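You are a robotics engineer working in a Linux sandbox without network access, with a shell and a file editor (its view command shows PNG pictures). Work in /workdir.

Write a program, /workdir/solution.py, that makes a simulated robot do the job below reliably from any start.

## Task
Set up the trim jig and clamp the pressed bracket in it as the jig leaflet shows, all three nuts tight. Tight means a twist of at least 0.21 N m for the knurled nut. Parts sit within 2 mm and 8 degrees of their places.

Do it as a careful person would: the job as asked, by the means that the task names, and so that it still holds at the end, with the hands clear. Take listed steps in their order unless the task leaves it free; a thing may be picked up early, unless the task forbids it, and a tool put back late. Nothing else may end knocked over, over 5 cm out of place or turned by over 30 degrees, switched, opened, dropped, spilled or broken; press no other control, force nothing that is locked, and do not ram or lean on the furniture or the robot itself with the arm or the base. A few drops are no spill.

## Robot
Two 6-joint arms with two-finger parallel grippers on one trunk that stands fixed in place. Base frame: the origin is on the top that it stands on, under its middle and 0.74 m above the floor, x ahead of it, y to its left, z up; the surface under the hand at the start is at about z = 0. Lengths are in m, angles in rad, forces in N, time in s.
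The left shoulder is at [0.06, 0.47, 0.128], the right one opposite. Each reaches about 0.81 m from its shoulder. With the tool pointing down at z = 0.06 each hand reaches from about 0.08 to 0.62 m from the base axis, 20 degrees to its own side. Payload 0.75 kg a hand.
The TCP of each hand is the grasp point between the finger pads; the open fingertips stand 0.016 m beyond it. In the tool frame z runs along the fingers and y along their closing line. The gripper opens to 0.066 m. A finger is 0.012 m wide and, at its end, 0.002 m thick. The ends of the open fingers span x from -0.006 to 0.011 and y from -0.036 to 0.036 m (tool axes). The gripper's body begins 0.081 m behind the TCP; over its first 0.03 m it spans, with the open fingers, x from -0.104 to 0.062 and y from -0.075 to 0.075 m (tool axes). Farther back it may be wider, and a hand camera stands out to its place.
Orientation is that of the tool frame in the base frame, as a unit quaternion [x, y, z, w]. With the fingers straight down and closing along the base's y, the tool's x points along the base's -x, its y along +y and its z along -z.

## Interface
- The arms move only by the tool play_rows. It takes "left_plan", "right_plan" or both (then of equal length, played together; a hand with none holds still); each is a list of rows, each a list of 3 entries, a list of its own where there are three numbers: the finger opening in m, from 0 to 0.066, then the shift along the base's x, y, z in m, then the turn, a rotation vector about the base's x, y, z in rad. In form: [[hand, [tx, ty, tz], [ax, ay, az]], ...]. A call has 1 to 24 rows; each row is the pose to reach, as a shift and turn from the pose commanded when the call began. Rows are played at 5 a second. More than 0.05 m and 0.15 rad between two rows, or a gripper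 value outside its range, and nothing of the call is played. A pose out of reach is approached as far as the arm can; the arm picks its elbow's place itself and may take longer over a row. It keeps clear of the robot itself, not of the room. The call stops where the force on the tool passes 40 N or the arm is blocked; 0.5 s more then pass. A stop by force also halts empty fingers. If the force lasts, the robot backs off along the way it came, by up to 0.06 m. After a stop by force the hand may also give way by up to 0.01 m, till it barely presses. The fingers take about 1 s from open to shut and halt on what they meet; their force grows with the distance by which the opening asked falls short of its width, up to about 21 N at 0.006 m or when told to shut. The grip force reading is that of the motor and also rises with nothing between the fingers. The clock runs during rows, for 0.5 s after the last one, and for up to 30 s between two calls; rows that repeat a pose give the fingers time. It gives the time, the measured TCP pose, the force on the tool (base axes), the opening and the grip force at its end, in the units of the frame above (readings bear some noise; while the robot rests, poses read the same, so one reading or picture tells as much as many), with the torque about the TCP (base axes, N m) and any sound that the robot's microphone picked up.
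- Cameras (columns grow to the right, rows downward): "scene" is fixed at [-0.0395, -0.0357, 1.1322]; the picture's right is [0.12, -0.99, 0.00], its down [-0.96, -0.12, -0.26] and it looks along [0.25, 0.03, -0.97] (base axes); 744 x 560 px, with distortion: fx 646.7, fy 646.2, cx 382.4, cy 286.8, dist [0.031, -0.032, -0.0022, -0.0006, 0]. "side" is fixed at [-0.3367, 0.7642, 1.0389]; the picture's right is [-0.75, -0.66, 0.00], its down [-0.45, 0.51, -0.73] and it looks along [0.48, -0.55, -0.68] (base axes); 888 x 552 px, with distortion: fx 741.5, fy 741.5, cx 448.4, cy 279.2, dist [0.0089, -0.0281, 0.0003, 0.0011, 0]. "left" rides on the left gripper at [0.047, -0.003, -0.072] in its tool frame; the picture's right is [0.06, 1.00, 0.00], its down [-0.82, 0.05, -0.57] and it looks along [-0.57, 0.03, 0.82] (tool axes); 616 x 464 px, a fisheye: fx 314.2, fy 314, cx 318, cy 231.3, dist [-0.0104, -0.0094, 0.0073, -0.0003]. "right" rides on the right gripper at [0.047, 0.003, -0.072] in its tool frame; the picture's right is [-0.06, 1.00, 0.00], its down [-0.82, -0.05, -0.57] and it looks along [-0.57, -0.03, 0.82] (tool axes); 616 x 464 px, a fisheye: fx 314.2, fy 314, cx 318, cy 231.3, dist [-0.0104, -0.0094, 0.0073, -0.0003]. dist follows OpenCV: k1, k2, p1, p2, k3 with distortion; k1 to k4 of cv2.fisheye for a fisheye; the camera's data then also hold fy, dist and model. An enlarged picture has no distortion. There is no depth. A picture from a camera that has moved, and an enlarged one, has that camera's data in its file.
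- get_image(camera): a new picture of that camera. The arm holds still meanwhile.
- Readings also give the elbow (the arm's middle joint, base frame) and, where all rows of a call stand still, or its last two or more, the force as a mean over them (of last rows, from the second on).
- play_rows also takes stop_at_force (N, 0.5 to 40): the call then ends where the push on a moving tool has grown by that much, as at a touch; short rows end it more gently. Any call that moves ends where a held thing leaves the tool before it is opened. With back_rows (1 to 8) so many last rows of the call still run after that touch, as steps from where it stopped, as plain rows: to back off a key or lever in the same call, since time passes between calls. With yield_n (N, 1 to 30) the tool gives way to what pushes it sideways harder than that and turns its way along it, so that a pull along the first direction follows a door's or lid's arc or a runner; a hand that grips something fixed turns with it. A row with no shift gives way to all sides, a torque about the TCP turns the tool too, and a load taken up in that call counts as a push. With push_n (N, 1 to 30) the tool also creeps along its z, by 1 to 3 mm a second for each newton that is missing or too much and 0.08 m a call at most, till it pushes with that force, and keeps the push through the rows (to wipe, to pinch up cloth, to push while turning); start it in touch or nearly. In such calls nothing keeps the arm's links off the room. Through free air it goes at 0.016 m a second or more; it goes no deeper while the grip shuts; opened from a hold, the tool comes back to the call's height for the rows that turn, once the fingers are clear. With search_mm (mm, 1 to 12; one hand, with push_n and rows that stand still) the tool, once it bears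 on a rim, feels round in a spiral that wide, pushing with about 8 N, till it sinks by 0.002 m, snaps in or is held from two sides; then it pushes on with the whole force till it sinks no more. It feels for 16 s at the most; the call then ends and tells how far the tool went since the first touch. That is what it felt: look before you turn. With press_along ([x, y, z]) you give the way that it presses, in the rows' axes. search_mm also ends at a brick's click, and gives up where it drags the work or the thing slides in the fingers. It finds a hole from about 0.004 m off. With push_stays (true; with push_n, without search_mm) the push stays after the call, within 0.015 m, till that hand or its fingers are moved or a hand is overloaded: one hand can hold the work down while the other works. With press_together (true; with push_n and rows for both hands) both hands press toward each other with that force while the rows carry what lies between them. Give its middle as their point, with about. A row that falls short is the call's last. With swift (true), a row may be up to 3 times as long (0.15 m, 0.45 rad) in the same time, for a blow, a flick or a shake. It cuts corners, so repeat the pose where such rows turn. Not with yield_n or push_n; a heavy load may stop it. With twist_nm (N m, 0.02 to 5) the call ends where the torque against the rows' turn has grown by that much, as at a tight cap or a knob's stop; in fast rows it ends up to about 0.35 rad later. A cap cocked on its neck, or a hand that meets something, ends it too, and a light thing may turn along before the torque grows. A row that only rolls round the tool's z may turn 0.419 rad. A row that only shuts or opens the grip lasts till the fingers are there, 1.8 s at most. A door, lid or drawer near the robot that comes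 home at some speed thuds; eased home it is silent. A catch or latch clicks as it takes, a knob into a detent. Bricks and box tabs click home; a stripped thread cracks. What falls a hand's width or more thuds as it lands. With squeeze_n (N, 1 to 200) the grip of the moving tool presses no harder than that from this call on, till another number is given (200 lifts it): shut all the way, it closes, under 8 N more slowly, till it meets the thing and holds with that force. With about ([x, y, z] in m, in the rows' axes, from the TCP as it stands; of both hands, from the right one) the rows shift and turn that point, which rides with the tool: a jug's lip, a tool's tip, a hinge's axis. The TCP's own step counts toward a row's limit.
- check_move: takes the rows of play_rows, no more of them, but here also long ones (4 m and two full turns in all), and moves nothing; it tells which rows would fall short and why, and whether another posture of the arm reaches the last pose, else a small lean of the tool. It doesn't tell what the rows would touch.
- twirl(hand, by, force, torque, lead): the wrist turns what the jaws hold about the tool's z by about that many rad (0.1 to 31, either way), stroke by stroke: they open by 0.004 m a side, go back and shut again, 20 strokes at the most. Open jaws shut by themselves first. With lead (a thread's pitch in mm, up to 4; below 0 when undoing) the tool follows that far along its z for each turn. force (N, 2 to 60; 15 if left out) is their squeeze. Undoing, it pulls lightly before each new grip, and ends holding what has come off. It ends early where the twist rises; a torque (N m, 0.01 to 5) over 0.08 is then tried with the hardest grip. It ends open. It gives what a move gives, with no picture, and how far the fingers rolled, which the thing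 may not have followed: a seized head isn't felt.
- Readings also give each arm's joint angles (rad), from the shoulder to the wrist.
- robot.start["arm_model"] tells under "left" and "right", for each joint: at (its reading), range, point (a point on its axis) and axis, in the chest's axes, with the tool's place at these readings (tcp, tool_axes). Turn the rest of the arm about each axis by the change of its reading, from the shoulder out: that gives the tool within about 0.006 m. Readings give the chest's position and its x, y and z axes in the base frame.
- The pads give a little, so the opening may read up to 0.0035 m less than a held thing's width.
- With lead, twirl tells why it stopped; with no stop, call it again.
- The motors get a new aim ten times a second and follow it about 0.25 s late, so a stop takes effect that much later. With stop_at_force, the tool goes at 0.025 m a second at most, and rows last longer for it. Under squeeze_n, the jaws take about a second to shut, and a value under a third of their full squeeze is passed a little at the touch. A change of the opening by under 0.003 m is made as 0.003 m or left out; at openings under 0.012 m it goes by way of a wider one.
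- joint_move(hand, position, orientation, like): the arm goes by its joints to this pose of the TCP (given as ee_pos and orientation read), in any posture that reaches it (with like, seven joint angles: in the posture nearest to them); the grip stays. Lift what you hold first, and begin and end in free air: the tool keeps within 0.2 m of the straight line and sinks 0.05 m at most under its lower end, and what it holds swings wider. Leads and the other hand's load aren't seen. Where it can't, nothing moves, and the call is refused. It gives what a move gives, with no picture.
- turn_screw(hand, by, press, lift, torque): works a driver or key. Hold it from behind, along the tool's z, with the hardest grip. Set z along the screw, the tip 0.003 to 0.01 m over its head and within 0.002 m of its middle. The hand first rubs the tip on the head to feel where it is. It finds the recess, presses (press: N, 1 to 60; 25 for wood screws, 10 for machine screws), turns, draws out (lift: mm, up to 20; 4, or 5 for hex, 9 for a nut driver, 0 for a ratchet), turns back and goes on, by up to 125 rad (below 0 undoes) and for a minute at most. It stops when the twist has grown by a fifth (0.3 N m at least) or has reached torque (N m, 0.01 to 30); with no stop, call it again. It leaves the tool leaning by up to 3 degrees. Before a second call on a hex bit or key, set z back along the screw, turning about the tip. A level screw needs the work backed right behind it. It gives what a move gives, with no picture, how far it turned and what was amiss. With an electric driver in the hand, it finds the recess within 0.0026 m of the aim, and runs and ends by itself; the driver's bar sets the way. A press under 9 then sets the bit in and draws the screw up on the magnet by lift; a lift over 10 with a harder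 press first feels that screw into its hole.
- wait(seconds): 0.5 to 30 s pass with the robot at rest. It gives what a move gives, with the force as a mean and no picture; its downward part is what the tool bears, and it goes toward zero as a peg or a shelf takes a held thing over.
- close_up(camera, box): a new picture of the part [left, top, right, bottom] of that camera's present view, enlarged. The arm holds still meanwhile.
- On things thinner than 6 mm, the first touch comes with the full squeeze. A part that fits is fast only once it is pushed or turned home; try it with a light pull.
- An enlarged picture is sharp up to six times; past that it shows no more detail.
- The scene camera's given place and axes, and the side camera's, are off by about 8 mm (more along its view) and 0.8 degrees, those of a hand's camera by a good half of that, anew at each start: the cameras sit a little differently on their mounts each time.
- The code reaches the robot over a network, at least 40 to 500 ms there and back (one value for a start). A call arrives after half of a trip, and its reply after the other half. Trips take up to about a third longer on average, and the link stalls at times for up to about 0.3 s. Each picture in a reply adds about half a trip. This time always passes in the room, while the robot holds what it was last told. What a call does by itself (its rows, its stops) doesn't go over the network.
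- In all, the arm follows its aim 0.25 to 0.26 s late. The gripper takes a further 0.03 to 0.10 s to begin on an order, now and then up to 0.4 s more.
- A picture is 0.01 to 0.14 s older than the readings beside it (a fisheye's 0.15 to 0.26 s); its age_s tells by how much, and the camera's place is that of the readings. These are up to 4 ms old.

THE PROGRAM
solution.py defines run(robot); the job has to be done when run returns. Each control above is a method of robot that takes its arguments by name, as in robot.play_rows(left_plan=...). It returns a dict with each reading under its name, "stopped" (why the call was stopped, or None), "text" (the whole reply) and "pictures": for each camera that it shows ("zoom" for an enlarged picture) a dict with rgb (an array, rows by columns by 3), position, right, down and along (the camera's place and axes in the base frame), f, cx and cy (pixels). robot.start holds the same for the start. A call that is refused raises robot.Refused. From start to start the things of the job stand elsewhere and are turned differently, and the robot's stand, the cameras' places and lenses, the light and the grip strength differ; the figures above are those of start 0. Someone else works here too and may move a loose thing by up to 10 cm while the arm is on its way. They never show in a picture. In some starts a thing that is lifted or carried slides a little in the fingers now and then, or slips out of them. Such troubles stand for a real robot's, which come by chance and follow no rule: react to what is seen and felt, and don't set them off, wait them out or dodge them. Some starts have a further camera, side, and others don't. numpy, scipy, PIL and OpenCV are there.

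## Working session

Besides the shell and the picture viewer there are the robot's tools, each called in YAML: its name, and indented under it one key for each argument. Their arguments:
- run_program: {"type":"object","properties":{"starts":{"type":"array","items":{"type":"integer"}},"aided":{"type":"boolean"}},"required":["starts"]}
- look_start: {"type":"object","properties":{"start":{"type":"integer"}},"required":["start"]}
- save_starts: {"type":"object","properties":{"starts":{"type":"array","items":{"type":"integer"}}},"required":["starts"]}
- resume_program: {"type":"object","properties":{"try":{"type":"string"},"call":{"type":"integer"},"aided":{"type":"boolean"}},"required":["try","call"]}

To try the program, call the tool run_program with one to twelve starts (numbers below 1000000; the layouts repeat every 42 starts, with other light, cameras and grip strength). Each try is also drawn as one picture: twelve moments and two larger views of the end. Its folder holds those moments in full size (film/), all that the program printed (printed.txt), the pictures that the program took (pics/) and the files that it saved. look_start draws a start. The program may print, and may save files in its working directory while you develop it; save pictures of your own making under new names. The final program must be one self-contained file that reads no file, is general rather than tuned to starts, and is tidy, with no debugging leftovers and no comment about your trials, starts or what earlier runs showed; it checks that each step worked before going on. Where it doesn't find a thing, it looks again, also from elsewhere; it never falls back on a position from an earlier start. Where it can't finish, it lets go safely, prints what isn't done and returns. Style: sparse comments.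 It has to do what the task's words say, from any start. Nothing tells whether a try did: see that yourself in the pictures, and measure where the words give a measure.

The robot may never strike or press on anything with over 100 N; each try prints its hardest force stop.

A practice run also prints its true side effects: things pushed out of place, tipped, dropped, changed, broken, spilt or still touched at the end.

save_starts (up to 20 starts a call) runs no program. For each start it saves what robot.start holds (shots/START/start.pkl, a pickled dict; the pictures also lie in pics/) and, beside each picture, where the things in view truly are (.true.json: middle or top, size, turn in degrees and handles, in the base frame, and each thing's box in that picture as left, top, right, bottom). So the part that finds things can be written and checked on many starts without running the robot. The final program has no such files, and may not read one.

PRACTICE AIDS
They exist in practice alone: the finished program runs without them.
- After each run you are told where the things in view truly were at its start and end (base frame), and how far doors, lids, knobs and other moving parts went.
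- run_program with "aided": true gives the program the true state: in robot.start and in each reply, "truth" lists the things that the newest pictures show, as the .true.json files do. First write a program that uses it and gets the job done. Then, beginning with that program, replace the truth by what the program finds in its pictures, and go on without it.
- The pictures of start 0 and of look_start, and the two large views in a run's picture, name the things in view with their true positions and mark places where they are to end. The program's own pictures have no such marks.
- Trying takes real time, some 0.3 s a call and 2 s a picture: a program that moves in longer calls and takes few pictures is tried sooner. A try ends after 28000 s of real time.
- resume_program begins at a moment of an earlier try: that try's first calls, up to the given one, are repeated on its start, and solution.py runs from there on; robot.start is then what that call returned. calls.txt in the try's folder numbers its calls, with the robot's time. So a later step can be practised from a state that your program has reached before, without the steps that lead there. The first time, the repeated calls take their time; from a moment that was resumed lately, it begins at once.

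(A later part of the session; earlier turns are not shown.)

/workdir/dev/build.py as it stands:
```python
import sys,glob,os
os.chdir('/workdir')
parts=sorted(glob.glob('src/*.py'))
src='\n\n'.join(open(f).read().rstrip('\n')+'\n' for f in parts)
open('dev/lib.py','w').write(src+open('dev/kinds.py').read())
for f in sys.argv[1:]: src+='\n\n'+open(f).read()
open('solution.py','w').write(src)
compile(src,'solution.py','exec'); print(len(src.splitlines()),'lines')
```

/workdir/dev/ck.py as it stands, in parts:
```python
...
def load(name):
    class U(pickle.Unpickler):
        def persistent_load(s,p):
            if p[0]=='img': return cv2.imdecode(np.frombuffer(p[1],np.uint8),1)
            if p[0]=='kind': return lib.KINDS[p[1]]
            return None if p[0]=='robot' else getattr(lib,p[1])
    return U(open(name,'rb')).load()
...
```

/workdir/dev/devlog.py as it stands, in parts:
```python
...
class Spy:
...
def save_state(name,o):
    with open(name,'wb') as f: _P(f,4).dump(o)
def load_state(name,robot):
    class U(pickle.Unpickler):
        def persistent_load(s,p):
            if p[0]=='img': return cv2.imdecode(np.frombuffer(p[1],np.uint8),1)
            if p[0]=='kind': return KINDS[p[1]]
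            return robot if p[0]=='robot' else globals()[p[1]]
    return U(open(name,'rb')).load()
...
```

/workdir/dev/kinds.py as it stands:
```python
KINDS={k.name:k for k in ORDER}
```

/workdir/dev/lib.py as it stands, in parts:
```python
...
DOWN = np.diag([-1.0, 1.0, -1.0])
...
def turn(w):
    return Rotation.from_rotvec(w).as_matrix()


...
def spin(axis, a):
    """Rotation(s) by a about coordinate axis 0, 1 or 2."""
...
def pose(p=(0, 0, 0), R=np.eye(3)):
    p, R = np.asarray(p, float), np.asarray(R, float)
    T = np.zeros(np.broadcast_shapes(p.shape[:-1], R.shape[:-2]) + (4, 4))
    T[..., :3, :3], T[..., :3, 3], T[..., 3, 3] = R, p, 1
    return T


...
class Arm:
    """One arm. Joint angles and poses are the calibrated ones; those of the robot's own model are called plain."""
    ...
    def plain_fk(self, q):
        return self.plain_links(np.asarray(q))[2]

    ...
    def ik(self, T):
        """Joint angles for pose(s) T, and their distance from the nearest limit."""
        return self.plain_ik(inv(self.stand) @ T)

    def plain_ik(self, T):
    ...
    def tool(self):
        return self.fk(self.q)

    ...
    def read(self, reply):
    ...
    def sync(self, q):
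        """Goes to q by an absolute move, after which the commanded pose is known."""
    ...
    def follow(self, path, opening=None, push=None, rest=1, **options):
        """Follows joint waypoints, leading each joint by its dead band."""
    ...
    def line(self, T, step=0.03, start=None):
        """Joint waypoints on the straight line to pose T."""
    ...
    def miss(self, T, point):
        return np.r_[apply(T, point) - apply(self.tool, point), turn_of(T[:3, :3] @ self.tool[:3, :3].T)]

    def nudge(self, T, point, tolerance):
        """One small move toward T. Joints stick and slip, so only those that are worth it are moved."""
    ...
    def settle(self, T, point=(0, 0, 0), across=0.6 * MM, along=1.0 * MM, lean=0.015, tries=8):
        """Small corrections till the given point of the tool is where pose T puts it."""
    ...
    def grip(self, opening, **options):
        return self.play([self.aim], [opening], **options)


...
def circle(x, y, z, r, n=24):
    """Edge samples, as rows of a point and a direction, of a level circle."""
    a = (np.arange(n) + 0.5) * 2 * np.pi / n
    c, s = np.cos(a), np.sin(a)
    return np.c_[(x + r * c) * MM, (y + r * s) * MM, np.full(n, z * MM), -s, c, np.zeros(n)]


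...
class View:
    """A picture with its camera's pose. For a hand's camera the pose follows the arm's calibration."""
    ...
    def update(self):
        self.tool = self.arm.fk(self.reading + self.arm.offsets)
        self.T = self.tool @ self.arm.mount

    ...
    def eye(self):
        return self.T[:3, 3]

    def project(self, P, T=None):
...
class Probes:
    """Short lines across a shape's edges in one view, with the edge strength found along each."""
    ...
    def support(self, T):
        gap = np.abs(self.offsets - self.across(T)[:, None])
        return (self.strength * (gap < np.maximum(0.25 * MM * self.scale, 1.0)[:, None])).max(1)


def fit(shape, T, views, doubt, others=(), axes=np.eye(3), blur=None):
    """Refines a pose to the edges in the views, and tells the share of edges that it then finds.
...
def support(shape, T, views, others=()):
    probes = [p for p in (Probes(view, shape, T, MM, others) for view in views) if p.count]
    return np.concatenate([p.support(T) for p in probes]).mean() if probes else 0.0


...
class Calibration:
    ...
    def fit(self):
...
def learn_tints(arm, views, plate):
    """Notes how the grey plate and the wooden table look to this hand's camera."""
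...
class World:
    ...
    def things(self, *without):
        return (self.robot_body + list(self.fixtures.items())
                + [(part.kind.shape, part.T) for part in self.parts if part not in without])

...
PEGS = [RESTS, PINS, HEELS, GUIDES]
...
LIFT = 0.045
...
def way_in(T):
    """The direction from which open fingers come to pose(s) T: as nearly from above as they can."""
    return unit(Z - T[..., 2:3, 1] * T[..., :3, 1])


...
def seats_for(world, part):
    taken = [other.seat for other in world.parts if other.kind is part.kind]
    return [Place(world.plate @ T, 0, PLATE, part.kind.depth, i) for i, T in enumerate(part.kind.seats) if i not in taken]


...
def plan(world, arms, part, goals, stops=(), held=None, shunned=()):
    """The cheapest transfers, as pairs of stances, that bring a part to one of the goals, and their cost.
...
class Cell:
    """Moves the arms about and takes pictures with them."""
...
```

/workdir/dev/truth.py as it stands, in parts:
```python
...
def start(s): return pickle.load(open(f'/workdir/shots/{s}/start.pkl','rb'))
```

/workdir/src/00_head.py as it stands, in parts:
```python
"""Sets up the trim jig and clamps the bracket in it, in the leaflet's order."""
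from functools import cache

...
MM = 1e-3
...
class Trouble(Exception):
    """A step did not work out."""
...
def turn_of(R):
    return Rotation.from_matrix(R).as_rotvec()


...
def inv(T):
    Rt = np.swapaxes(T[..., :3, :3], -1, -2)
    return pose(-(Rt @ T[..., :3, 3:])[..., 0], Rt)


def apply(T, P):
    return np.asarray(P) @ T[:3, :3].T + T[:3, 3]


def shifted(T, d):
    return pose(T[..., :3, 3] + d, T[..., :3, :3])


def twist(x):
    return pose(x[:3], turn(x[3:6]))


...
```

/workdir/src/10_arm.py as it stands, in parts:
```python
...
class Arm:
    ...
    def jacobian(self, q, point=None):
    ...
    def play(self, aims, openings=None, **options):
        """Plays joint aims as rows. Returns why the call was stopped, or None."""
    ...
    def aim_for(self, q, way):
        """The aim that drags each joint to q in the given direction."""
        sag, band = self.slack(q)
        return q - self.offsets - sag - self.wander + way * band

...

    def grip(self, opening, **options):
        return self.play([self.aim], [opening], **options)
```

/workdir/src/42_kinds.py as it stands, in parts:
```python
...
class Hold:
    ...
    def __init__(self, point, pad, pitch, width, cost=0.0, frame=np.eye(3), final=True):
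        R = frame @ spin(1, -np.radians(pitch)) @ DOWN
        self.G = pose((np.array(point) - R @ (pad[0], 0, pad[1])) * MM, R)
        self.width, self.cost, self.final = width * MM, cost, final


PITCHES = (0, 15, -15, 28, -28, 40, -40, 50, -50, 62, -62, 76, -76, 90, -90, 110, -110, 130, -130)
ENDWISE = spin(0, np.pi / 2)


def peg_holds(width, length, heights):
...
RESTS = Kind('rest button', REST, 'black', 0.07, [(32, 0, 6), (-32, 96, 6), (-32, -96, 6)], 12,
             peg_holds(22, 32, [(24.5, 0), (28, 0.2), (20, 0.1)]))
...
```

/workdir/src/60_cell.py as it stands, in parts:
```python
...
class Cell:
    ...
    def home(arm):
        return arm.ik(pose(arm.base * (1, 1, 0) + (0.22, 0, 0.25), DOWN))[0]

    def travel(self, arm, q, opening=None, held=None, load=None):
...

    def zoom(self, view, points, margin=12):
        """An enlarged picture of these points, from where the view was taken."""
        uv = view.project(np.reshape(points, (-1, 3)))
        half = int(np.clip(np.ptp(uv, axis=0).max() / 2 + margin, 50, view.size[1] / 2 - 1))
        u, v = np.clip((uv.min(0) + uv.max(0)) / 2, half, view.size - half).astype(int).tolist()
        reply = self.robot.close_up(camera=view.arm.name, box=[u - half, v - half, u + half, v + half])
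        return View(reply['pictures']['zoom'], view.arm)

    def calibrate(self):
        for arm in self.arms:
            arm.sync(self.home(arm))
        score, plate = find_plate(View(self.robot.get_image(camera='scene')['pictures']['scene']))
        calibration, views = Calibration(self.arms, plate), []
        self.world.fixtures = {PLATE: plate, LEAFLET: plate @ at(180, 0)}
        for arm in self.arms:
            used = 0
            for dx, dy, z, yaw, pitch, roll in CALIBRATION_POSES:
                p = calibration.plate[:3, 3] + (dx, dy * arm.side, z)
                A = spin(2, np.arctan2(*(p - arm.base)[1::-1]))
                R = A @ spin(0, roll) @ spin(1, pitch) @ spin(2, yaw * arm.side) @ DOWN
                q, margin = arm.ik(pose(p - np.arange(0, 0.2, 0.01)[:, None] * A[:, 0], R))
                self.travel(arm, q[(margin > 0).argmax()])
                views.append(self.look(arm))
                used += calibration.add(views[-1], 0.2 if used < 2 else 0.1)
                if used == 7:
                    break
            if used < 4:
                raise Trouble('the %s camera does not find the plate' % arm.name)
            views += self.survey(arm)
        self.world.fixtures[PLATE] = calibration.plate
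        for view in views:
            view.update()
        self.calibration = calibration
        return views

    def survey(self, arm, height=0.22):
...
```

```bash
cd /workdir; python3 - <<'E'
import re
p='src/60_cell.py'; s=open(p).read()
old=s[s.index("    def zoom(self, view, points"):s.index("    def calibrate")]
new='''    def zoom(self, arm, points, margin=15):
        """An enlarged picture of these points."""
        lens = View(self.robot.start['pictures'][arm.name])
        uv = lens.project(np.reshape(points, (-1, 3)), arm.tool @ arm.mount)
        half = int(np.clip(np.ptp(uv, axis=0).max() / 2 + margin, 50, lens.size[1] / 2 - 1))
        u, v = np.clip((uv.min(0) + uv.max(0)) / 2, half, lens.size - half).astype(int).tolist()
        reply = self.robot.close_up(camera=arm.name, box=[u - half, v - half, u + half, v + half])
        view = View(reply['pictures']['zoom'], arm)
        arm.reading = view.reading
        return view

'''
s=s.replace(old,new)
s=s.replace("            view.update()\n        self.calibration = calibration\n","            view.update()\n        for arm in self.arms:\n            learn_tints(arm, [view for view in views if view.arm is arm], self.world.plate)\n")
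open(p,'w').write(s)
p='src/42_kinds.py'; s=open(p).read()
s=s.replace("""        self.width, self.cost, self.final = width * MM, cost, final
""","""        self.width, self.cost, self.final = width * MM, cost, final

    def at(self, G):
        hold = copy(self)
        hold.G = G
        return hold
""")
open(p,'w').write(s)
p='src/00_head.py'; s=open(p).read()
s=s.replace("from functools import cache","from copy import copy\nfrom functools import cache")
open(p,'w').write(s)
E
cat > src/70_handle.py <<'E'
# ---------------------------------------------------------------- picking and placing

def above(T):
    return shifted(T, LIFT * way_in(T))


class Handler(Cell):
    """Takes parts and sets them down."""

    def relocate(self, arm, part):
        """Measures the part's pose anew from where the hand is."""
        kind = part.kind
        view = self.zoom(arm, apply(part.T, kind.skin))
        lean = 0.004 if min(abs(part.T[2, 2]), 1 - abs(part.T[2, 2])) < 1e-3 else 0.08
        T, found_edges = fit(kind.shape, part.T, [view], [2 * MM, 2 * MM, 1.2 * MM, lean, lean, 0.05], self.world.things(part))
        note('relocate', view, kind.shape, T, found_edges, (T[:3, 3] - part.T[:3, 3]) / MM)
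        if found_edges < 0.3:
            raise Trouble('the %s is not where it was' % kind.name)
        part.T = T

    def pick(self, part, stance):
        arm, hold = stance.arm, stance.hold
        part.T = part.T @ stance.symmetry
        self.travel(arm, arm.ik(above(stance.tool))[0], stance.opening)
        self.relocate(arm, part)
        target = part.T @ hold.G
        arm.follow(arm.line(shifted(target, 3 * MM * way_in(target))))
        note('landed', arm.miss(target, (0, 0, 0)) / MM)
        arm.settle(target, across=1.2 * MM, along=1.2 * MM, lean=0.03, tries=3)
        off = inv(target) @ arm.tool
        arm.grip(0.0)
        note('gripped', off[:3, 3] / MM, arm.width / MM, arm.reply[arm.name + '_finger_force'], arm.miss(target, (0, 0, 0)) / MM)
        if abs(arm.width + 1.6 * MM - hold.width) > 3 * MM:
            arm.grip(stance.opening)
            arm.follow(arm.line(above(target)))
            raise Trouble('the %s was missed' % part.kind.name)
        arm.load = part.kind.mass
        arm.follow(arm.line(above(target)))
        return hold.at(hold.G @ twist(np.r_[off[:3, 3] * (1, 0, 1), turn_of(off[:3, :3]) * Y]))

    def measure_hold(self, view, part, hold):
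        """The hold as the picture shows it."""
        T, found_edges = fit(part.kind.shape, view.tool @ inv(hold.G), [view], [2 * MM, 0.4 * MM, 1.5 * MM, 0.015, 0.1, 0.015],
                             axes=view.tool[:3, :3])
        G = inv(T) @ view.tool
        d = inv(G) @ hold.G
        note('held', view, part.kind.shape, T, found_edges, (apply(inv(G), part.kind.centre) - apply(inv(hold.G), part.kind.centre)) / MM, np.degrees(turn_of(d[:3, :3])))
        return hold.at(G)

    def put(self, part, hold, stance):
        arm, place, kind = stance.arm, stance.place, part.kind
        self.travel(arm, arm.ik(shifted(stance.tool, LIFT * Z))[0], held=part, load=apply(inv(hold.G), kind.skin))
        held = arm.tool @ inv(hold.G)
        view = self.zoom(arm, np.vstack([apply(held, kind.skin), place.T[:3, 3] + circle(0, 0, 12, 35, 8)[:, :3]]))
        hold = self.measure_hold(view, part, hold)
        goal = place.T @ stance.symmetry
        if place.fixture:
            known = self.world.fixtures[place.fixture]
            others = [thing for thing in self.world.things(part) if thing[0] is not place.fixture]
            seen, found_edges = fit(place.fixture, known, [view], [1.2 * MM, 1.2 * MM, 0.7 * MM, 0.002, 0.002, 0.002],
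                                    others + [(kind.shape, view.tool @ inv(hold.G))])
            note('fixture', view, place.fixture, seen, found_edges, ((seen @ inv(known) @ goal)[:3, 3] - goal[:3, 3]) / MM)
            goal = seen @ inv(known) @ goal
        target, tip = goal @ hold.G, inv(hold.G)[:3, 3]
        entry = shifted(target, place.depth * Z)
        arm.follow(arm.line(shifted(entry, 6 * MM * Z)))
        note('landed', arm.miss(entry, tip) / MM)
        for attempt in range(5):
            arm.settle(shifted(entry, 3 * MM * Z), tip, across=0.8 * MM, along=1.5 * MM, lean=0.025, tries=5)
            note('settled', arm.miss(entry, tip) / MM)
            if not place.depth:
                break
            arm.nudge(shifted(entry, -5.5 * MM * Z), tip, np.array([0.6, 0.6, 1.5, 25, 25, 25]) * MM)
            note('entered', arm.miss(entry, tip) / MM, arm.force)
            if arm.miss(entry, tip)[2] > 3 * MM:
                break
        arm.follow(arm.line(target), push=-2.5 * Z)
        note('pushed', arm.miss(target, tip) / MM, arm.force)
        arm.grip(stance.opening)
        arm.load = 0.0
        part.T, part.seat = place.T @ stance.symmetry, place.seat
        arm.follow(arm.line(above(arm.tool)), rest=4)
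        self.relocate(arm, part)
        part.T = place.T @ stance.symmetry
E
cat >> dev/devlog.py <<'E'
NOTE=dict(n=0,robot=None,ims=[])
def draw_fit(v,shape,T,size=360):
    k=size/v.size.max(); im=cv2.resize(np.ascontiguousarray(v.rgb[:,:,::-1]),None,fx=k,fy=k,interpolation=cv2.INTER_AREA)
    p=Probes(v,shape,T,0.001,())
    if p.count:
        for uv,s in zip(p.uv,p.support(T)): cv2.circle(im,tuple((((uv+0.5)*k-0.5)*16).astype(int)),10,(0,255,0) if s>0.3 else (255,0,255),-1,cv2.LINE_AA,4)
    return im
def note(what,*a):
    n=NOTE['robot'].n if NOTE['robot'] else 0
    if a and isinstance(a[0],View):
        im=draw_fit(*a[:3]); cv2.putText(im,'%d %s'%(n,what),(2,12),0,0.45,(0,255,255)); cv2.imwrite('n%04d_%s.jpg'%(n,what),im); a=a[3:]
    print(n,what,*[np.round(x,2) if not isinstance(x,str) else x for x in a],flush=True)
E
cat > dev/x5.py <<'E'
import traceback
def desc(s):
    T=s.tool; R=T[:3,:3]
    return '%s(%.0f,%.0f,%.0f t%.0f o%.0f)'%(s.arm.name[0],*(T[:3,3]*1e3),np.degrees(np.arccos(-R[2,2])),s.opening*1e3)
def run(robot):
    robot=Spy(robot); NOTE['robot']=robot; robot.n=83
    arms,W=load_state('/workdir/data/w1.pkl',robot)
    h=Handler.__new__(Handler); h.robot,h.arms,h.world,h.busy=robot,arms,W,None
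    import pickle
    robot.start=pickle.load(open('/workdir/shots/1/start.pkl','rb'))
    for a in arms: a.robot=robot; a.sync(h.home(a))
    try:
      for kind in [RESTS]:
        for _ in kind.seats:
            res=[(plan(W,arms,p,seats_for(W,p)),p) for p in W.parts if p.kind is kind and p.seat is None]
            (cost,steps),p=min(res,key=lambda r:r[0][0])
            for a,b in steps:
                print('--',kind.name,desc(a),desc(b))
                hold=h.pick(p,a); h.put(p,hold,b)
    except Exception: print(traceback.format_exc()[-900:])
    save_state('ck.pkl',(arms,W))
E
python3 dev/build.py dev/devlog.py dev/x5.py; cat dev/mont.py; python3 -c "
import pickle; d=pickle.load(open('shots/1/start.pkl','rb')); print(d.keys())"
```

```text
1713 lines
import sys, cv2, numpy as np
def mont(files, out, cols=3, scale=1.0, labels=None):
    ims=[cv2.imread(f) if isinstance(f,str) else f for f in files]
    ims=[cv2.resize(i,None,fx=scale,fy=scale,interpolation=cv2.INTER_AREA if scale<1 else cv2.INTER_CUBIC) if scale!=1 else i for i in ims]
    h=max(i.shape[0] for i in ims); w=max(i.shape[1] for i in ims)
    rows=(len(ims)+cols-1)//cols
    M=np.zeros((rows*h,cols*w,3),np.uint8)
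    for k,i in enumerate(ims):
        r,c=divmod(k,cols); M[r*h:r*h+i.shape[0],c*w:c*w+i.shape[1]]=i
        t=labels[k] if labels else (files[k][-28:] if isinstance(files[k],str) else str(k))
        cv2.putText(M,str(t),(c*w+4,r*h+16),0,0.5,(0,255,255),1)
    cv2.imwrite(out,M)
if __name__=='__main__':
    mont(sys.argv[4:],sys.argv[1],int(sys.argv[2]),float(sys.argv[3]))
dict_keys(['stopped', 'text', 'clock', 'left_ee_pos', 'left_orientation', 'left_ft_force', 'left_wrist_torque', 'left_grip_width', 'left_finger_force', 'left_joint angles', 'left_elbow', 'right_ee_pos', 'right_orientation', 'right_ft_force', 'right_wrist_torque', 'right_grip_width', 'right_finger_force', 'right_joint angles', 'right_elbow', 'chest position', 'chest axes', 'pictures', 'arm_model'])
```

resume_program:
  try: "020_start1"
  call: 83

```text
start 1: the program ran to its end; ended at 268 s after 100 calls; force stops 0; side effects: none; picture: runs/022_start1/film.png
truly, at the start (base frame, m): black rest button middle [0.079, 0.245, 0.016], turned 57.0 degrees; black rest button middle [0.351, 0.403, 0.016], turned -81.0 degrees; black rest button middle [0.489, 0.317, 0.016], turned 169.0 degrees; brass locating pin middle [0.091, 0.024, 0.023], turned -134.0 degrees; brass locating pin middle [0.179, 0.368, 0.023], turned -147.0 degrees; red guide post middle [0.421, 0.34, 0.036], turned 57.0 degrees; red guide post middle [0.475, 0.085, 0.036], turned 115.0 degrees; blue heel post middle [0.172, 0.197, 0.02], turned 61.0 degrees; blue heel post middle [0.225, 0.398, 0.02], turned -175.0 degrees; blue heel post middle [0.222, 0.302, 0.02], turned 36.0 degrees; pressed seat bracket middle [0.414, -0.508, 0.015], turned 22.0 degrees; clamp strap middle [0.431, -0.277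, 0.02], turned -99.0 degrees; thick washer middle [0.35, -0.264, 0.017], turned -99.0 degrees; clamp strap middle [0.424, -0.322, 0.02], turned -99.0 degrees; thick washer middle [0.343, -0.309, 0.017], turned -99.0 degrees; clamp strap middle [0.416, -0.368, 0.02], turned -99.0 degrees
truly, at the end (base frame, m): black rest button middle [0.303, 0.046, 0.022], turned 73.0 degrees; black rest button middle [0.367, -0.05, 0.022], turned 70.0 degrees; black rest button middle [0.303, -0.146, 0.022], turned -161.0 degrees; brass locating pin middle [0.091, 0.024, 0.023], turned -134.0 degrees; brass locating pin middle [0.179, 0.368, 0.023], turned -147.0 degrees; red guide post middle [0.421, 0.34, 0.036], turned 57.0 degrees; red guide post middle [0.475, 0.085, 0.036], turned 115.0 degrees; blue heel post middle [0.172, 0.197, 0.02], turned 61.0 degrees; blue heel post middle [0.225, 0.398, 0.02], turned -175.0 degrees; blue heel post middle [0.222, 0.302, 0.02], turned 36.0 degrees; pressed seat bracket middle [0.414, -0.508, 0.015], turned 22.0 degrees; clamp strap middle [0.431, -0.277, 0.02], turned -99.0 degrees; thick washer middle [0.35, -0.264, 0.017], turned -99.0 degrees; clamp strap middle [0.424, -0.322, 0.02], turned -99.0 degrees; thick washer middle [0.343, -0.309, 0.017], turned -99.0 degrees; clamp strap middle [0.416, -0.368, 0.02], turned -99.0 degrees
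eld 0.79 [-0.01  0.25 -0.18] [ 0.86  0.35 -0.  ]
93 fixture 0.74 [0.07 0.15 0.06]
94 landed [ 0.22 -0.78 -5.15  1.3   2.73  4.08]
99 settled [  0.2   -0.8   -3.43 -10.13   4.63   0.84]
100 entered [-1.22  0.56  0.79 -6.93  6.09 -0.37] [-3.3  5.2  6.3]
102 settled [ -0.14  -0.14  -2.33 -19.64  -8.88   0.14]
103 entered [-0.87  2.2  -0.28  5.59  3.31 -0.1 ] [ 3.6 -6.   4. ]
108 settled [ 0.3   0.48 -3.06  1.83 -0.75 -4.26]
109 entered [-1.32  0.7   0.79 17.68 10.71  2.08] [ 1.7 -5.1  2. ]
113 settled [ 0.15 -0.74 -3.09  6.87  6.   -2.9 ]
114 entered [-1.27  0.79  0.58 10.58  8.45 -3.51] [-3.1  5.   9.1]
119 settled [  0.56  -0.63  -2.79 -20.1   -9.37  -1.34]
120 entered [-0.   -0.6   6.21 -7.8   0.67  2.3 ] [ 4.6 -6.2  0.2]
121 pushed [ 0.07 -0.53 -0.34 -1.36 -2.63  2.56] [ 0.1 -0.7 13.4]
124 relocate 0.72 [0.56 0.44 0.82]
-- rest button l(358,402,33 t15 o37) l(360,-47,39 t15 o37)
126 relocate 0.88 [0.34 0.36 1.08]
127 landed [ 0.97  0.59 -2.37  1.07 -5.16  6.31]
129 gripped [0.91 0.31 0.15] 20.7 33.4 [ 1.06 -0.67  0.09 -1.21 -7.2  -6.16]
133 held 0.8 [ 0.02  0.26 -0.47] [ 0.21 -0.12  0.06]
133 fixture 0.7 [-0.01 -0.25  0.68]
134 landed [-2.45  0.09 -5.66 -1.35  3.98 -5.36]
139 settled [  1.28  -2.33  -1.57 -19.57  -8.21  -2.92]
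140 entered [-0.69  0.5   1.66 -4.08  2.17 -5.71] [ 0.  -1.  11.7]
145 settled [ -0.85  -1.32  -5.08 -16.55  -1.54  -6.48]
146 entered [ 0.18 -0.12  6.9   2.85  5.99 -0.5 ] [ 4.7 -9.9 -1. ]
147 pushed [-0.32  0.08  0.12  4.15 -0.05 -2.41] [-2.9  5.   3.5]
150 relocate 0.8 [0.11 0.05 0.69]
-- rest button l(496,323,30 t40 o37) l(305,-137,36 t40 o37)
153 relocate 0.91 [-0.51  0.38  0.89]
154 landed [-1.36 -0.67 -2.63 -4.32  3.42 -4.24]
156 gripped [-0.89  0.07 -0.52] 20.7 32.4 [-0.41 -0.85  0.81 -3.6   0.27 -2.75]
159 held 0.83 [ 0.12  0.27 -0.84] [ 0.41 -0.17  0.34]
159 fixture 0.85 [-0.07 -0.11 -0.41]
160 landed [-2.41 -0.26 -3.54  2.04  3.96 -1.44]
162 settled [-0.67 -0.15 -2.7   0.14 -6.54  2.29]
163 entered [-0.42  0.4   0.49  1.85 -7.21  9.02] [-6.8 14.4  5.5]
168 settled [ -1.4    0.91  -2.47 -16.71 -12.55  13.57]
169 entered [ -1.22   0.97  -0.08  -1.63 -16.53  13.39] [ 2.   1.5 12.1]
174 settled [ -0.25   0.45  -2.68 -13.34 -22.16  15.34]
175 entered [ -0.33   1.11  -0.08   9.11 -13.2   14.12] [ 4.2 -6.1  3. ]
178 settled [ 0.11  0.09 -3.29 -8.63  2.66 -0.61]
179 entered [ 0.02 -0.6   4.82 -0.8   7.66 -6.79] [ 5.5 -8.9 -2.8]
180 pushed [-0.3   0.2  -0.82  0.58 -1.92  1.72] [-5.2  8.6  4.9]
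183 relocate 0.78 [-0.11  0.    0.52]
```

```bash
cd /workdir; python3 - <<'E'
p='src/10_arm.py'; s=open(p).read()
s=s.replace('''    def grip(self, opening''','''    def dip(self, depth, point):
        """Lowers a point of the tool by the shoulder alone, so that the other joints are free to give way."""
        q, way = self.q, np.eye(6)[1]
        step = way * depth / -self.jacobian(q, apply(self.tool, point))[2, 1]
        return self.play([self.aim_for(q + f * step, way) for f in (0, 0.25, 0.5, 0.75, 1, 1, 1)])

    def grip(self, opening''')
open(p,'w').write(s)
p='src/70_handle.py'; s=open(p).read()
old=s[s.index("        arm.follow(arm.line(shifted(entry, 6"):s.index("        arm.follow(arm.line(target), push")]
new='''        slant = arm.jacobian(arm.ik(entry)[0], apply(entry, tip))[:3, 1]
        poised = shifted(entry, 4.2 * MM * slant / slant[2] - 1.2 * MM * Z)
        arm.follow(arm.line(shifted(poised, 2 * MM * Z)))
        note('landed', arm.miss(poised, tip) / MM)
        for attempt in range(5):
            arm.settle(poised, tip, across=1.1 * MM, along=2 * MM, lean=0.03, tries=5)
            note('settled', arm.miss(poised, tip) / MM)
            if not place.depth:
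                break
            arm.dip(7 * MM - arm.miss(entry, tip)[2], tip)
            note('entered', arm.miss(entry, tip) / MM, arm.force)
            if arm.miss(entry, tip)[2] > 3 * MM:
                break
'''
s=s.replace(old,new)
open(p,'w').write(s)
p='dev/devlog.py'; s=open(p).read()
s=s.replace("""for x in a],flush=True)""","""for x in a],flush=True,file=NOTE.setdefault('f',None) or NOTE.update(f=open('log.txt','w')) or NOTE['f'])""")
open(p,'w').write(s)
p='dev/x5.py'; s=open(p).read()
s=s.replace("for kind in [RESTS]","for kind in PEGS").replace("print('--'","note('--'")
s=s.replace("    save_state('ck.pkl',(arms,W))","    save_state('ck.pkl',(arms,W)); print(robot.n)")
open(p,'w').write(s)
E
python3 dev/build.py dev/devlog.py dev/x5.py
```

```text
1721 lines
```

resume_program:
  try: "020_start1"
  call: 83

```text
start 1: the program ran to its end; ended at 281 s after 91 calls; force stops 0; side effects: none; picture: runs/023_start1/film.png
truly, at the start (base frame, m): black rest button middle [0.079, 0.245, 0.016], turned 57.0 degrees; black rest button middle [0.351, 0.403, 0.016], turned -81.0 degrees; black rest button middle [0.489, 0.317, 0.016], turned 169.0 degrees; brass locating pin middle [0.091, 0.024, 0.023], turned -134.0 degrees; brass locating pin middle [0.179, 0.368, 0.023], turned -147.0 degrees; red guide post middle [0.421, 0.34, 0.036], turned 57.0 degrees; red guide post middle [0.475, 0.085, 0.036], turned 115.0 degrees; blue heel post middle [0.172, 0.197, 0.02], turned 61.0 degrees; blue heel post middle [0.225, 0.398, 0.02], turned -175.0 degrees; blue heel post middle [0.222, 0.302, 0.02], turned 36.0 degrees; pressed seat bracket middle [0.414, -0.508, 0.015], turned 22.0 degrees; clamp strap middle [0.431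, -0.277, 0.02], turned -99.0 degrees; thick washer middle [0.35, -0.264, 0.017], turned -99.0 degrees; clamp strap middle [0.424, -0.322, 0.02], turned -99.0 degrees; thick washer middle [0.343, -0.309, 0.017], turned -99.0 degrees; clamp strap middle [0.416, -0.368, 0.02], turned -99.0 degrees
truly, at the end (base frame, m): black rest button middle [0.303, 0.046, 0.022], turned 73.0 degrees; black rest button middle [0.367, -0.05, 0.022], turned 70.0 degrees; black rest button middle [0.303, -0.146, 0.022], turned -161.0 degrees; brass locating pin middle [0.367, 0.046, 0.029], turned 31.0 degrees; brass locating pin middle [0.203, 0.393, 0.011], turned 147.0 degrees; red guide post middle [0.421, 0.34, 0.036], turned 57.0 degrees; red guide post middle [0.475, 0.085, 0.036], turned 115.0 degrees; blue heel post middle [0.172, 0.197, 0.02], turned 61.0 degrees; blue heel post middle [0.227, 0.399, 0.02], turned -176.0 degrees; blue heel post middle [0.222, 0.302, 0.02], turned 36.0 degrees; pressed seat bracket middle [0.414, -0.508, 0.015], turned 22.0 degrees; clamp strap middle [0.431, -0.277, 0.02], turned -99.0 degrees; thick washer middle [0.35, -0.264, 0.017], turned -99.0 degrees; clamp strap middle [0.424, -0.322, 0.02], turned -99.0 degrees; thick washer middle [0.343, -0.309, 0.017], turned -99.0 degrees; clamp strap middle [0.416, -0.368, 0.02], turned -99.0 degrees
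Traceback (most recent call last):
  File "solution.py", line 1719, in run
    hold=h.pick(p,a); h.put(p,hold,b)
  File "solution.py", line 1597, in pick
    raise Trouble('the %s was missed' % part.kind.name)
<run_path>.Trouble: the locating pin was missed

174
```

```bash
cd /workdir; grep -E "^[0-9]+ (--|settled|entered|pushed)" runs/023_start1/log.txt | cut -c1-110
```

```text
85 -- rest button l(83,244,35 t0 o37) l(306,46,41 t0 o37)
96 settled [ 0.65  0.86  1.19  1.63  5.72 -4.38]
97 entered [ 0.07  0.26  0.89 -7.43  2.28 -4.81] [-4.   8.   7.2]
99 settled [-0.09  0.92 -0.93 -7.04  0.34  5.03]
100 entered [ -0.2    1.9   -0.47 -12.3   -3.91   4.97] [-3.2  5.9  6.2]
102 settled [ 0.06 -0.12 -0.57 -1.77  0.62 -4.72]
103 entered [ -0.03  -0.59   8.22 -21.66  -8.62  -7.87] [-1.9  4.1 -0.3]
104 pushed [-0.91  0.11 -0.62  1.88 -2.02 -2.4 ] [ 3.1 -5.3  1.3]
107 -- rest button l(358,402,33 t15 o37) l(360,-47,39 t15 o37)
120 settled [-0.25  0.48 -0.53  0.45 -9.39 -0.07]
121 entered [  0.48  -0.69   6.19 -14.23 -17.16   0.01] [ 1.1 -1.4  1.3]
122 pushed [ 0.29 -0.45  0.13  3.54  2.23 -3.82] [ 3.5 -5.3 -3. ]
125 -- rest button l(496,323,30 t40 o37) l(305,-137,36 t40 o37)
136 settled [  0.34  -0.88   1.75  -1.02 -10.94  -2.86]
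137 entered [ 0.34 -0.25  2.71 -3.23 -9.39 -3.5 ] [-1.3  2.   1.1]
139 settled [  0.35  -0.28   0.67 -10.23  -4.89  11.41]
140 entered [  0.16  -0.13   3.87 -16.96  -8.84  10.46] [-3.5  4.3  0.8]
141 pushed [ 0.11 -0.02 -0.56  3.3   4.25 -0.66] [ 5.9 -9.1  0.2]
144 -- locating pin l(88,19,35 t0 o37) l(370,47,41 t0 o37)
156 settled [-0.55  0.6   0.31 -0.43  0.66  1.61]
157 entered [-0.91  0.32  0.75 -7.35 -2.02  2.07] [-3.6  4.4  8. ]
159 settled [  0.17  -0.79   1.44 -13.37 -12.74   8.24]
160 entered [  0.16  -0.58   4.39 -21.47 -18.85   8.37] [-2.3  1.6  0.9]
161 pushed [-0.32 -0.7  -0.63  3.12  3.01 -4.96] [ 1.7 -4.  -2.7]
164 -- locating pin l(180,369,35 t40 o37) l(365,-144,41 t40 o37)
```

```bash
cd /workdir; tail -5 runs/023_start1/log.txt; cat runs/023_start1/calls.txt | tail -12 | cut -c1-200; ls runs/023_start1 runs/023_start1/film | head -60 | tr '\n' ' '; cd runs/023_start1; python3 ../../dev/mont.py /tmp/m.png 4 1 $(ls n*.jpg | tail -9)
```

```text
164 relocate 0.67 [0.23 0.36 0.7 ]
164 -- locating pin l(180,369,35 t40 o37) l(365,-144,41 t40 o37)
167 relocate 0.77 [0.62 0.25 1.3 ]
168 landed [ -0.01  -0.26 -27.61  -5.22   6.72  -5.66]
172 gripped [-17.85   0.51 -19.88] 0.0 25.6 [  0.72   1.05 -26.46   4.24  -1.31  -7.86]
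163 266.6 s play_rows
164 266.7 s close_up
165 272.4 s play_rows
166 273.5 s play_rows
167 273.6 s close_up
168 274.7 s play_rows
169 275.5 s play_rows
170 276.4 s play_rows
171 277.4 s play_rows
172 278.6 s play_rows
173 280.0 s play_rows
174 281.2 s play_rows
runs/023_start1: calls.txt ck.pkl film film.png log.txt n0087_relocate.jpg n0093_fixture.jpg n0093_held.jpg n0107_relocate.jpg n0109_relocate.jpg n0116_fixture.jpg n0116_held.jpg n0125_relocate.jpg n0128_relocate.jpg n0134_fixture.jpg n0134_held.jpg n0144_relocate.jpg n0147_relocate.jpg n0154_fixture.jpg n0154_held.jpg n0164_relocate.jpg n0167_relocate.jpg pics printed.txt solution.py  runs/023_start1/film: 00_138s.png 01_138s.png 02_154s.png 03_163s.png 04_175s.png 05_185s.png 06_209s.png 07_221s.png 08_234s.png 09_247s.png 10_275s.png 11_281s.png 
```

View /tmp/m.png

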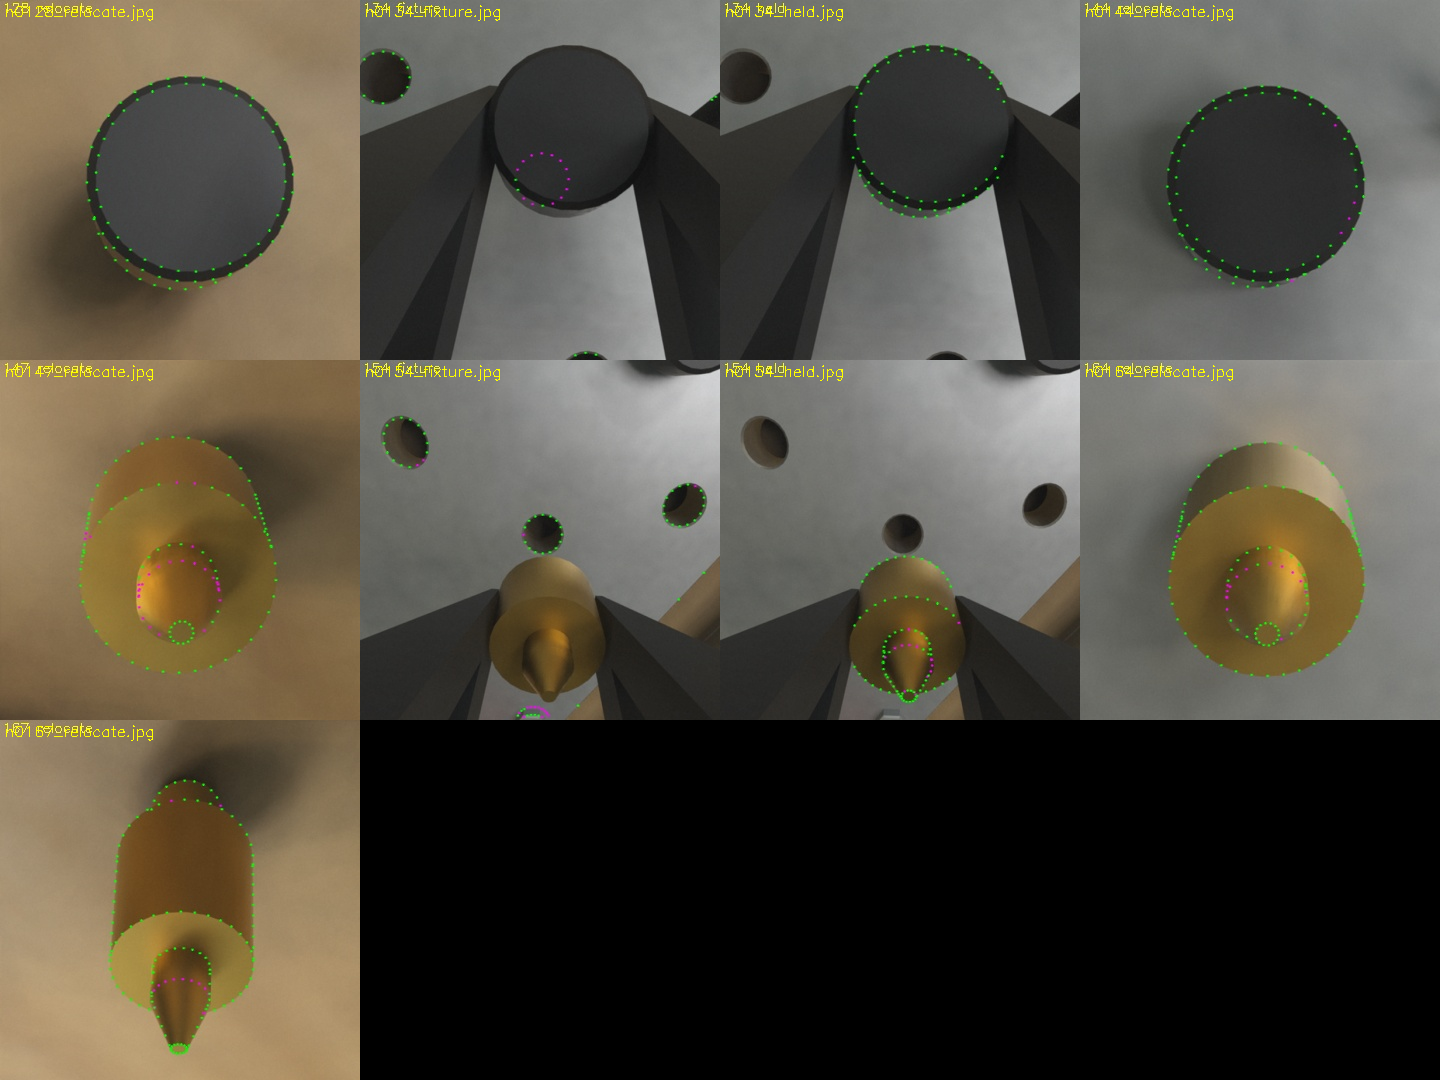

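```bash
cd /workdir; cat > dev/x6.py <<'E'
def run(robot):
    print(robot.start['text'][:900])
    r=robot.check_move(left_plan=[[0.037,[0,0,-0.01*k],[0,0,0]] for k in range(1,4)])
    print({k:v for k,v in r.items() if k!='pictures'})
E
python3 dev/build.py dev/devlog.py dev/x6.py
```

```text
1704 lines
```

resume_program:
  try: "023_start1"
  call: 168

```text
start 1: the program ran to its end; ended at 276 s after 1 calls; force stops 0; side effects: none; picture: runs/024_start1/film.png
truly, at the start (base frame, m): black rest button middle [0.079, 0.245, 0.016], turned 57.0 degrees; black rest button middle [0.351, 0.403, 0.016], turned -81.0 degrees; black rest button middle [0.489, 0.317, 0.016], turned 169.0 degrees; brass locating pin middle [0.091, 0.024, 0.023], turned -134.0 degrees; brass locating pin middle [0.179, 0.368, 0.023], turned -147.0 degrees; red guide post middle [0.421, 0.34, 0.036], turned 57.0 degrees; red guide post middle [0.475, 0.085, 0.036], turned 115.0 degrees; blue heel post middle [0.172, 0.197, 0.02], turned 61.0 degrees; blue heel post middle [0.225, 0.398, 0.02], turned -175.0 degrees; blue heel post middle [0.222, 0.302, 0.02], turned 36.0 degrees; pressed seat bracket middle [0.414, -0.508, 0.015], turned 22.0 degrees; clamp strap middle [0.431, -0.277, 0.02], turned -99.0 degrees; thick washer middle [0.35, -0.264, 0.017], turned -99.0 degrees; clamp strap middle [0.424, -0.322, 0.02], turned -99.0 degrees; thick washer middle [0.343, -0.309, 0.017], turned -99.0 degrees; clamp strap middle [0.416, -0.368, 0.02], turned -99.0 degrees
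truly, at the end (base frame, m): black rest button middle [0.303, 0.046, 0.022], turned 73.0 degrees; black rest button middle [0.367, -0.05, 0.022], turned 70.0 degrees; black rest button middle [0.303, -0.146, 0.022], turned -161.0 degrees; brass locating pin middle [0.091, 0.021, 0.023], turned -129.0 degrees; brass locating pin middle [0.179, 0.368, 0.023], turned -147.0 degrees; red guide post middle [0.421, 0.34, 0.036], turned 57.0 degrees; red guide post middle [0.475, 0.085, 0.036], turned 115.0 degrees; blue heel post middle [0.172, 0.197, 0.02], turned 61.0 degrees; blue heel post middle [0.225, 0.398, 0.02], turned -175.0 degrees; blue heel post middle [0.222, 0.302, 0.02], turned 36.0 degrees; pressed seat bracket middle [0.414, -0.508, 0.015], turned 22.0 degrees; clamp strap middle [0.431, -0.277, 0.02], turned -99.0 degrees; thick washer middle [0.35, -0.264, 0.017], turned -99.0 degrees; clamp strap middle [0.424, -0.322, 0.02], turned -99.0 degrees; thick washer middle [0.343, -0.309, 0.017], turned -99.0 degrees; clamp strap middle [0.416, -0.368, 0.02], turned -99.0 degrees
clock: 275.6
left_ee_pos: [0.18, 0.3758, 0.059]
left_orientation: [0.876, 0.359, -0.306, 0.101]
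left_ft_force: [1.2, -0.5, 2.0]
left_wrist_torque: [-0.04, 0.1, 0.0]
left_grip_width: 0.037
left_finger_force: 0.0
left_joint angles: [0.07, -0.178, 0.0, 2.555, 0.461, 1.297, -2.545]
left_elbow: [0.0659, 0.4701, 0.4341]
left hand out of reach, approached as far as the arm can: row 2 (row 2: the arm would meet the robot's body; short by 0.019 m and 0.0 rad)
right_ee_pos: [0.28, -0.4657, 0.2505]
right_orientation: [0.023, 1.0, 0.02, 0.003]
right_ft_force: [-1.0, 0.2, -0.5]
right_wrist_torque: [-0.01, 0.02, -0.02]
right_grip_width: 0.0659
right_finger_force: 0.0
right_joint angles: [-0.016, -0.461, 0.0, 1.943, 0.04, 1.655, 0.031]
right_elbow: [-0.02, -0.4693, 0.4231]
left joints allow a turn about the tool's z of: [0.0, -0.175]
chest position: [-0.0001, -0.0, 0.128]
chest axes: [[1.0, 0.0, 0.0], 
{'stopped': None, 'text': "left hand would fall short: row 1, 2, 3 (row 1: the arm would meet the robot's body; short by 0.01 m and 0.0 rad; no clear posture reaches the last pose from here; it does with the tool turned by [0.14, 0.14, -0.157] rad about the base axes)", 'left hand would fall short': "row 1, 2, 3 (row 1: the arm would meet the robot's body; short by 0.01 m and 0.0 rad; no clear posture reaches the last pose from here; it does with the tool turned by [0.14, 0.14, -0.157] rad about the base axes)"}
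```

```bash
cd /workdir; sed -n '145,170p' runs/024_start1/calls.txt | cut -c1-150 | tr '\n' ';'; echo; sed -n '145,170p' runs/023_start1/calls.txt | cut -c1-150| tr '\n' ';'; sed -n '/^144 --/,/^164/p' runs/023_start1/log.txt
```

```text
145 239.6 s play_rows;146 241.9 s play_rows;147 242.0 s close_up;148 243.4 s play_rows;149 244.4 s play_rows;150 245.6 s play_rows;151 247.6 s play_rows;152 253.0 s play_rows;153 254.2 s play_rows;154 254.2 s close_up;155 255.7 s play_rows;156 256.7 s play_rows;157 258.7 s play_rows;158 259.7 s play_rows;159 260.7 s play_rows;160 262.6 s play_rows;161 264.2 s play_rows;162 265.6 s play_rows;163 267.6 s play_rows;164 267.7 s close_up;165 273.3 s play_rows;166 274.5 s play_rows;167 274.6 s close_up;168 275.6 s play_rows;169 275.7 s check_move;
145 239.6 s play_rows;146 241.9 s play_rows;147 242.0 s close_up;148 243.4 s play_rows;149 244.4 s play_rows;150 245.6 s play_rows;151 247.0 s play_rows;152 252.4 s play_rows;153 253.6 s play_rows;154 253.7 s close_up;155 255.2 s play_rows;156 256.1 s play_rows;157 258.1 s play_rows;158 259.1 s play_rows;159 260.1 s play_rows;160 262.1 s play_rows;161 263.7 s play_rows;162 264.7 s play_rows;163 266.6 s play_rows;164 266.7 s close_up;165 272.4 s play_rows;166 273.5 s play_rows;167 273.6 s close_up;168 274.7 s play_rows;169 275.5 s play_rows;170 276.4 s play_rows;144 -- locating pin l(88,19,35 t0 o37) l(370,47,41 t0 o37)
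147 relocate 0.53 [-0.35  0.17  0.55]
148 landed [-0.08  0.4  -3.64  1.68 -0.18 -2.08]
150 gripped [0.91 0.54 0.15] 20.7 32.8 [-1.12 -0.55  1.36 -6.77 -0.89 -2.69]
154 held 0.71 [-0.24  0.19 -1.44] [-0.02 -0.13 -0.  ]
154 fixture 0.72 [0.23 0.1  0.06]
155 landed [ 0.39  0.92 -2.79  1.15 -4.09 -2.78]
156 settled [-0.55  0.6   0.31 -0.43  0.66  1.61]
157 entered [-0.91  0.32  0.75 -7.35 -2.02  2.07] [-3.6  4.4  8. ]
159 settled [  0.17  -0.79   1.44 -13.37 -12.74   8.24]
160 entered [  0.16  -0.58   4.39 -21.47 -18.85   8.37] [-2.3  1.6  0.9]
161 pushed [-0.32 -0.7  -0.63  3.12  3.01 -4.96] [ 1.7 -4.  -2.7]
164 relocate 0.67 [0.23 0.36 0.7 ]
```

View /workdir/runs/024_start1/film.png

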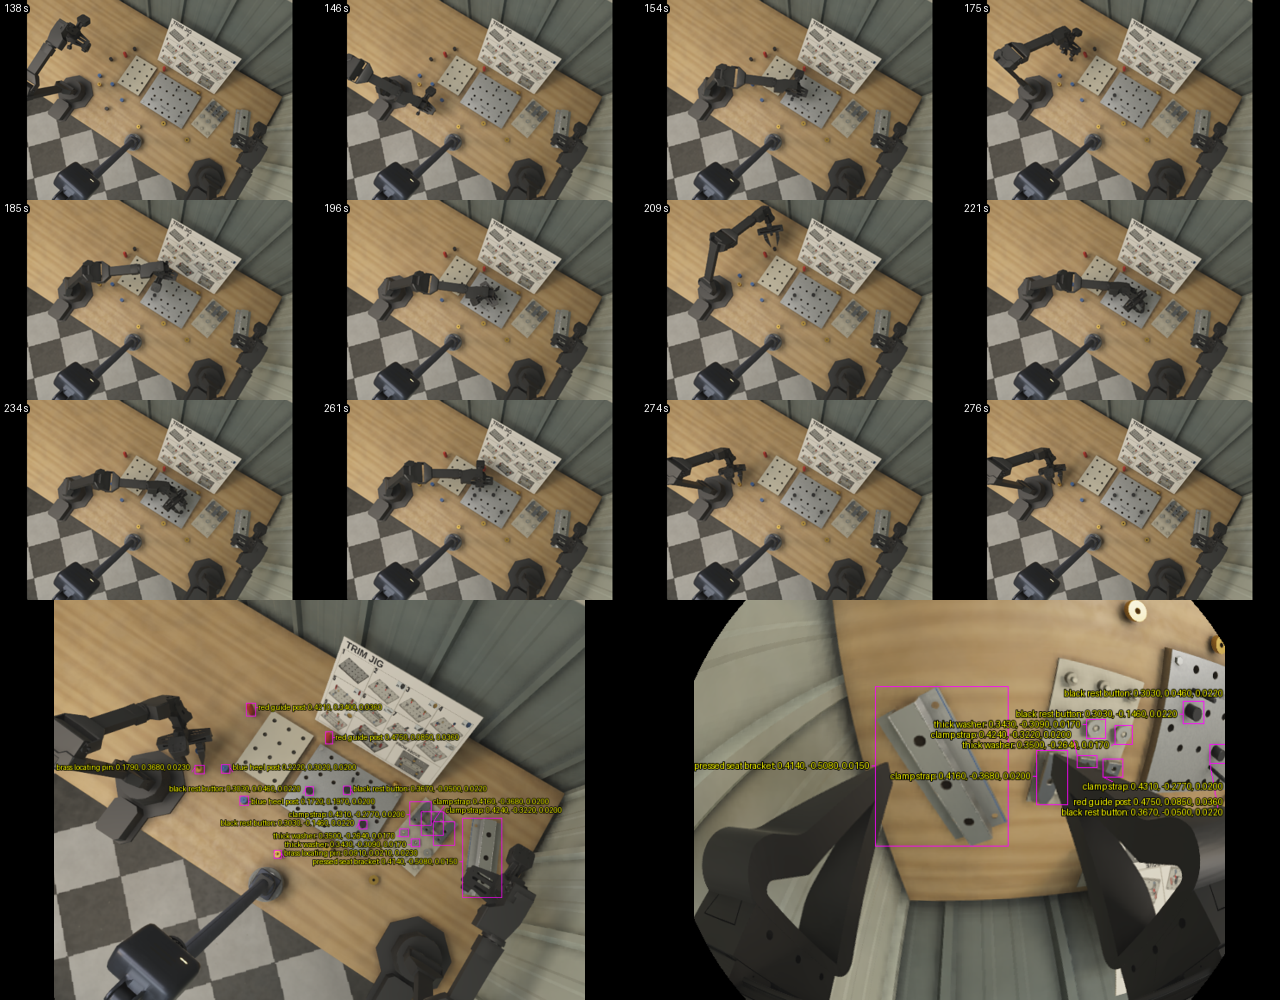

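```bash
cd /workdir; cat > dev/x6.py <<'E'
import re
def run(robot):
    rng=np.random.default_rng(1); out=[]
    for name in ('left','right'):
        arm=Arm(robot,name); arm.sync(Cell.home(arm)); A=arm.command; n=0
        while n<(260 if name=='left' else 140):
            mast=rng.random()<0.5
            c=np.zeros(3) if mast else arm.base*(1,1,0)
            a=rng.uniform(-1.2,1.2)+(0.3*arm.side if mast else -0.5*arm.side); d=np.array([np.cos(a),np.sin(a),0])
            z=rng.uniform(0.015,0.1); R=turn(np.r_[rng.normal(0,0.4,2),0]*(rng.random()<0.75))@spin(2,rng.uniform(-np.pi,np.pi))@DOWN
            T=pose(c+np.linspace(0.26,0.02,25)[:,None]*d+z*Z,R); q,m=arm.plain_ik(T)
            k=np.argmax(np.r_[m,-1]<0.02)
            if k<8: continue
            T=np.concatenate([arm.plain_fk(np.linspace(arm.aim,q[0],9)[1:]),T[np.linspace(0,k-1,9).astype(int)[1:]]])
            o=float(rng.choice([0.02,0.04,0.066]))
            rows=[[o,(B[:3,3]-A[:3,3]).round(4).tolist(),turn_of(B[:3,:3]@A[:3,:3].T).round(4).tolist()] for B in T]
            try: t=robot.check_move(**{name+'_plan':rows})['text']
            except robot.Refused as e: t='refused '+str(e)
            out.append((name,mast,T,o,t)); n+=1
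    pickle.dump(out,open('sc.pkl','wb'))
    import collections; print(collections.Counter(re.sub(r'[-\d.]+,? ?','',o[4])[:110] for o in out).most_common(8))
E
python3 dev/build.py dev/devlog.py dev/x6.py
```

```text
1721 lines
```

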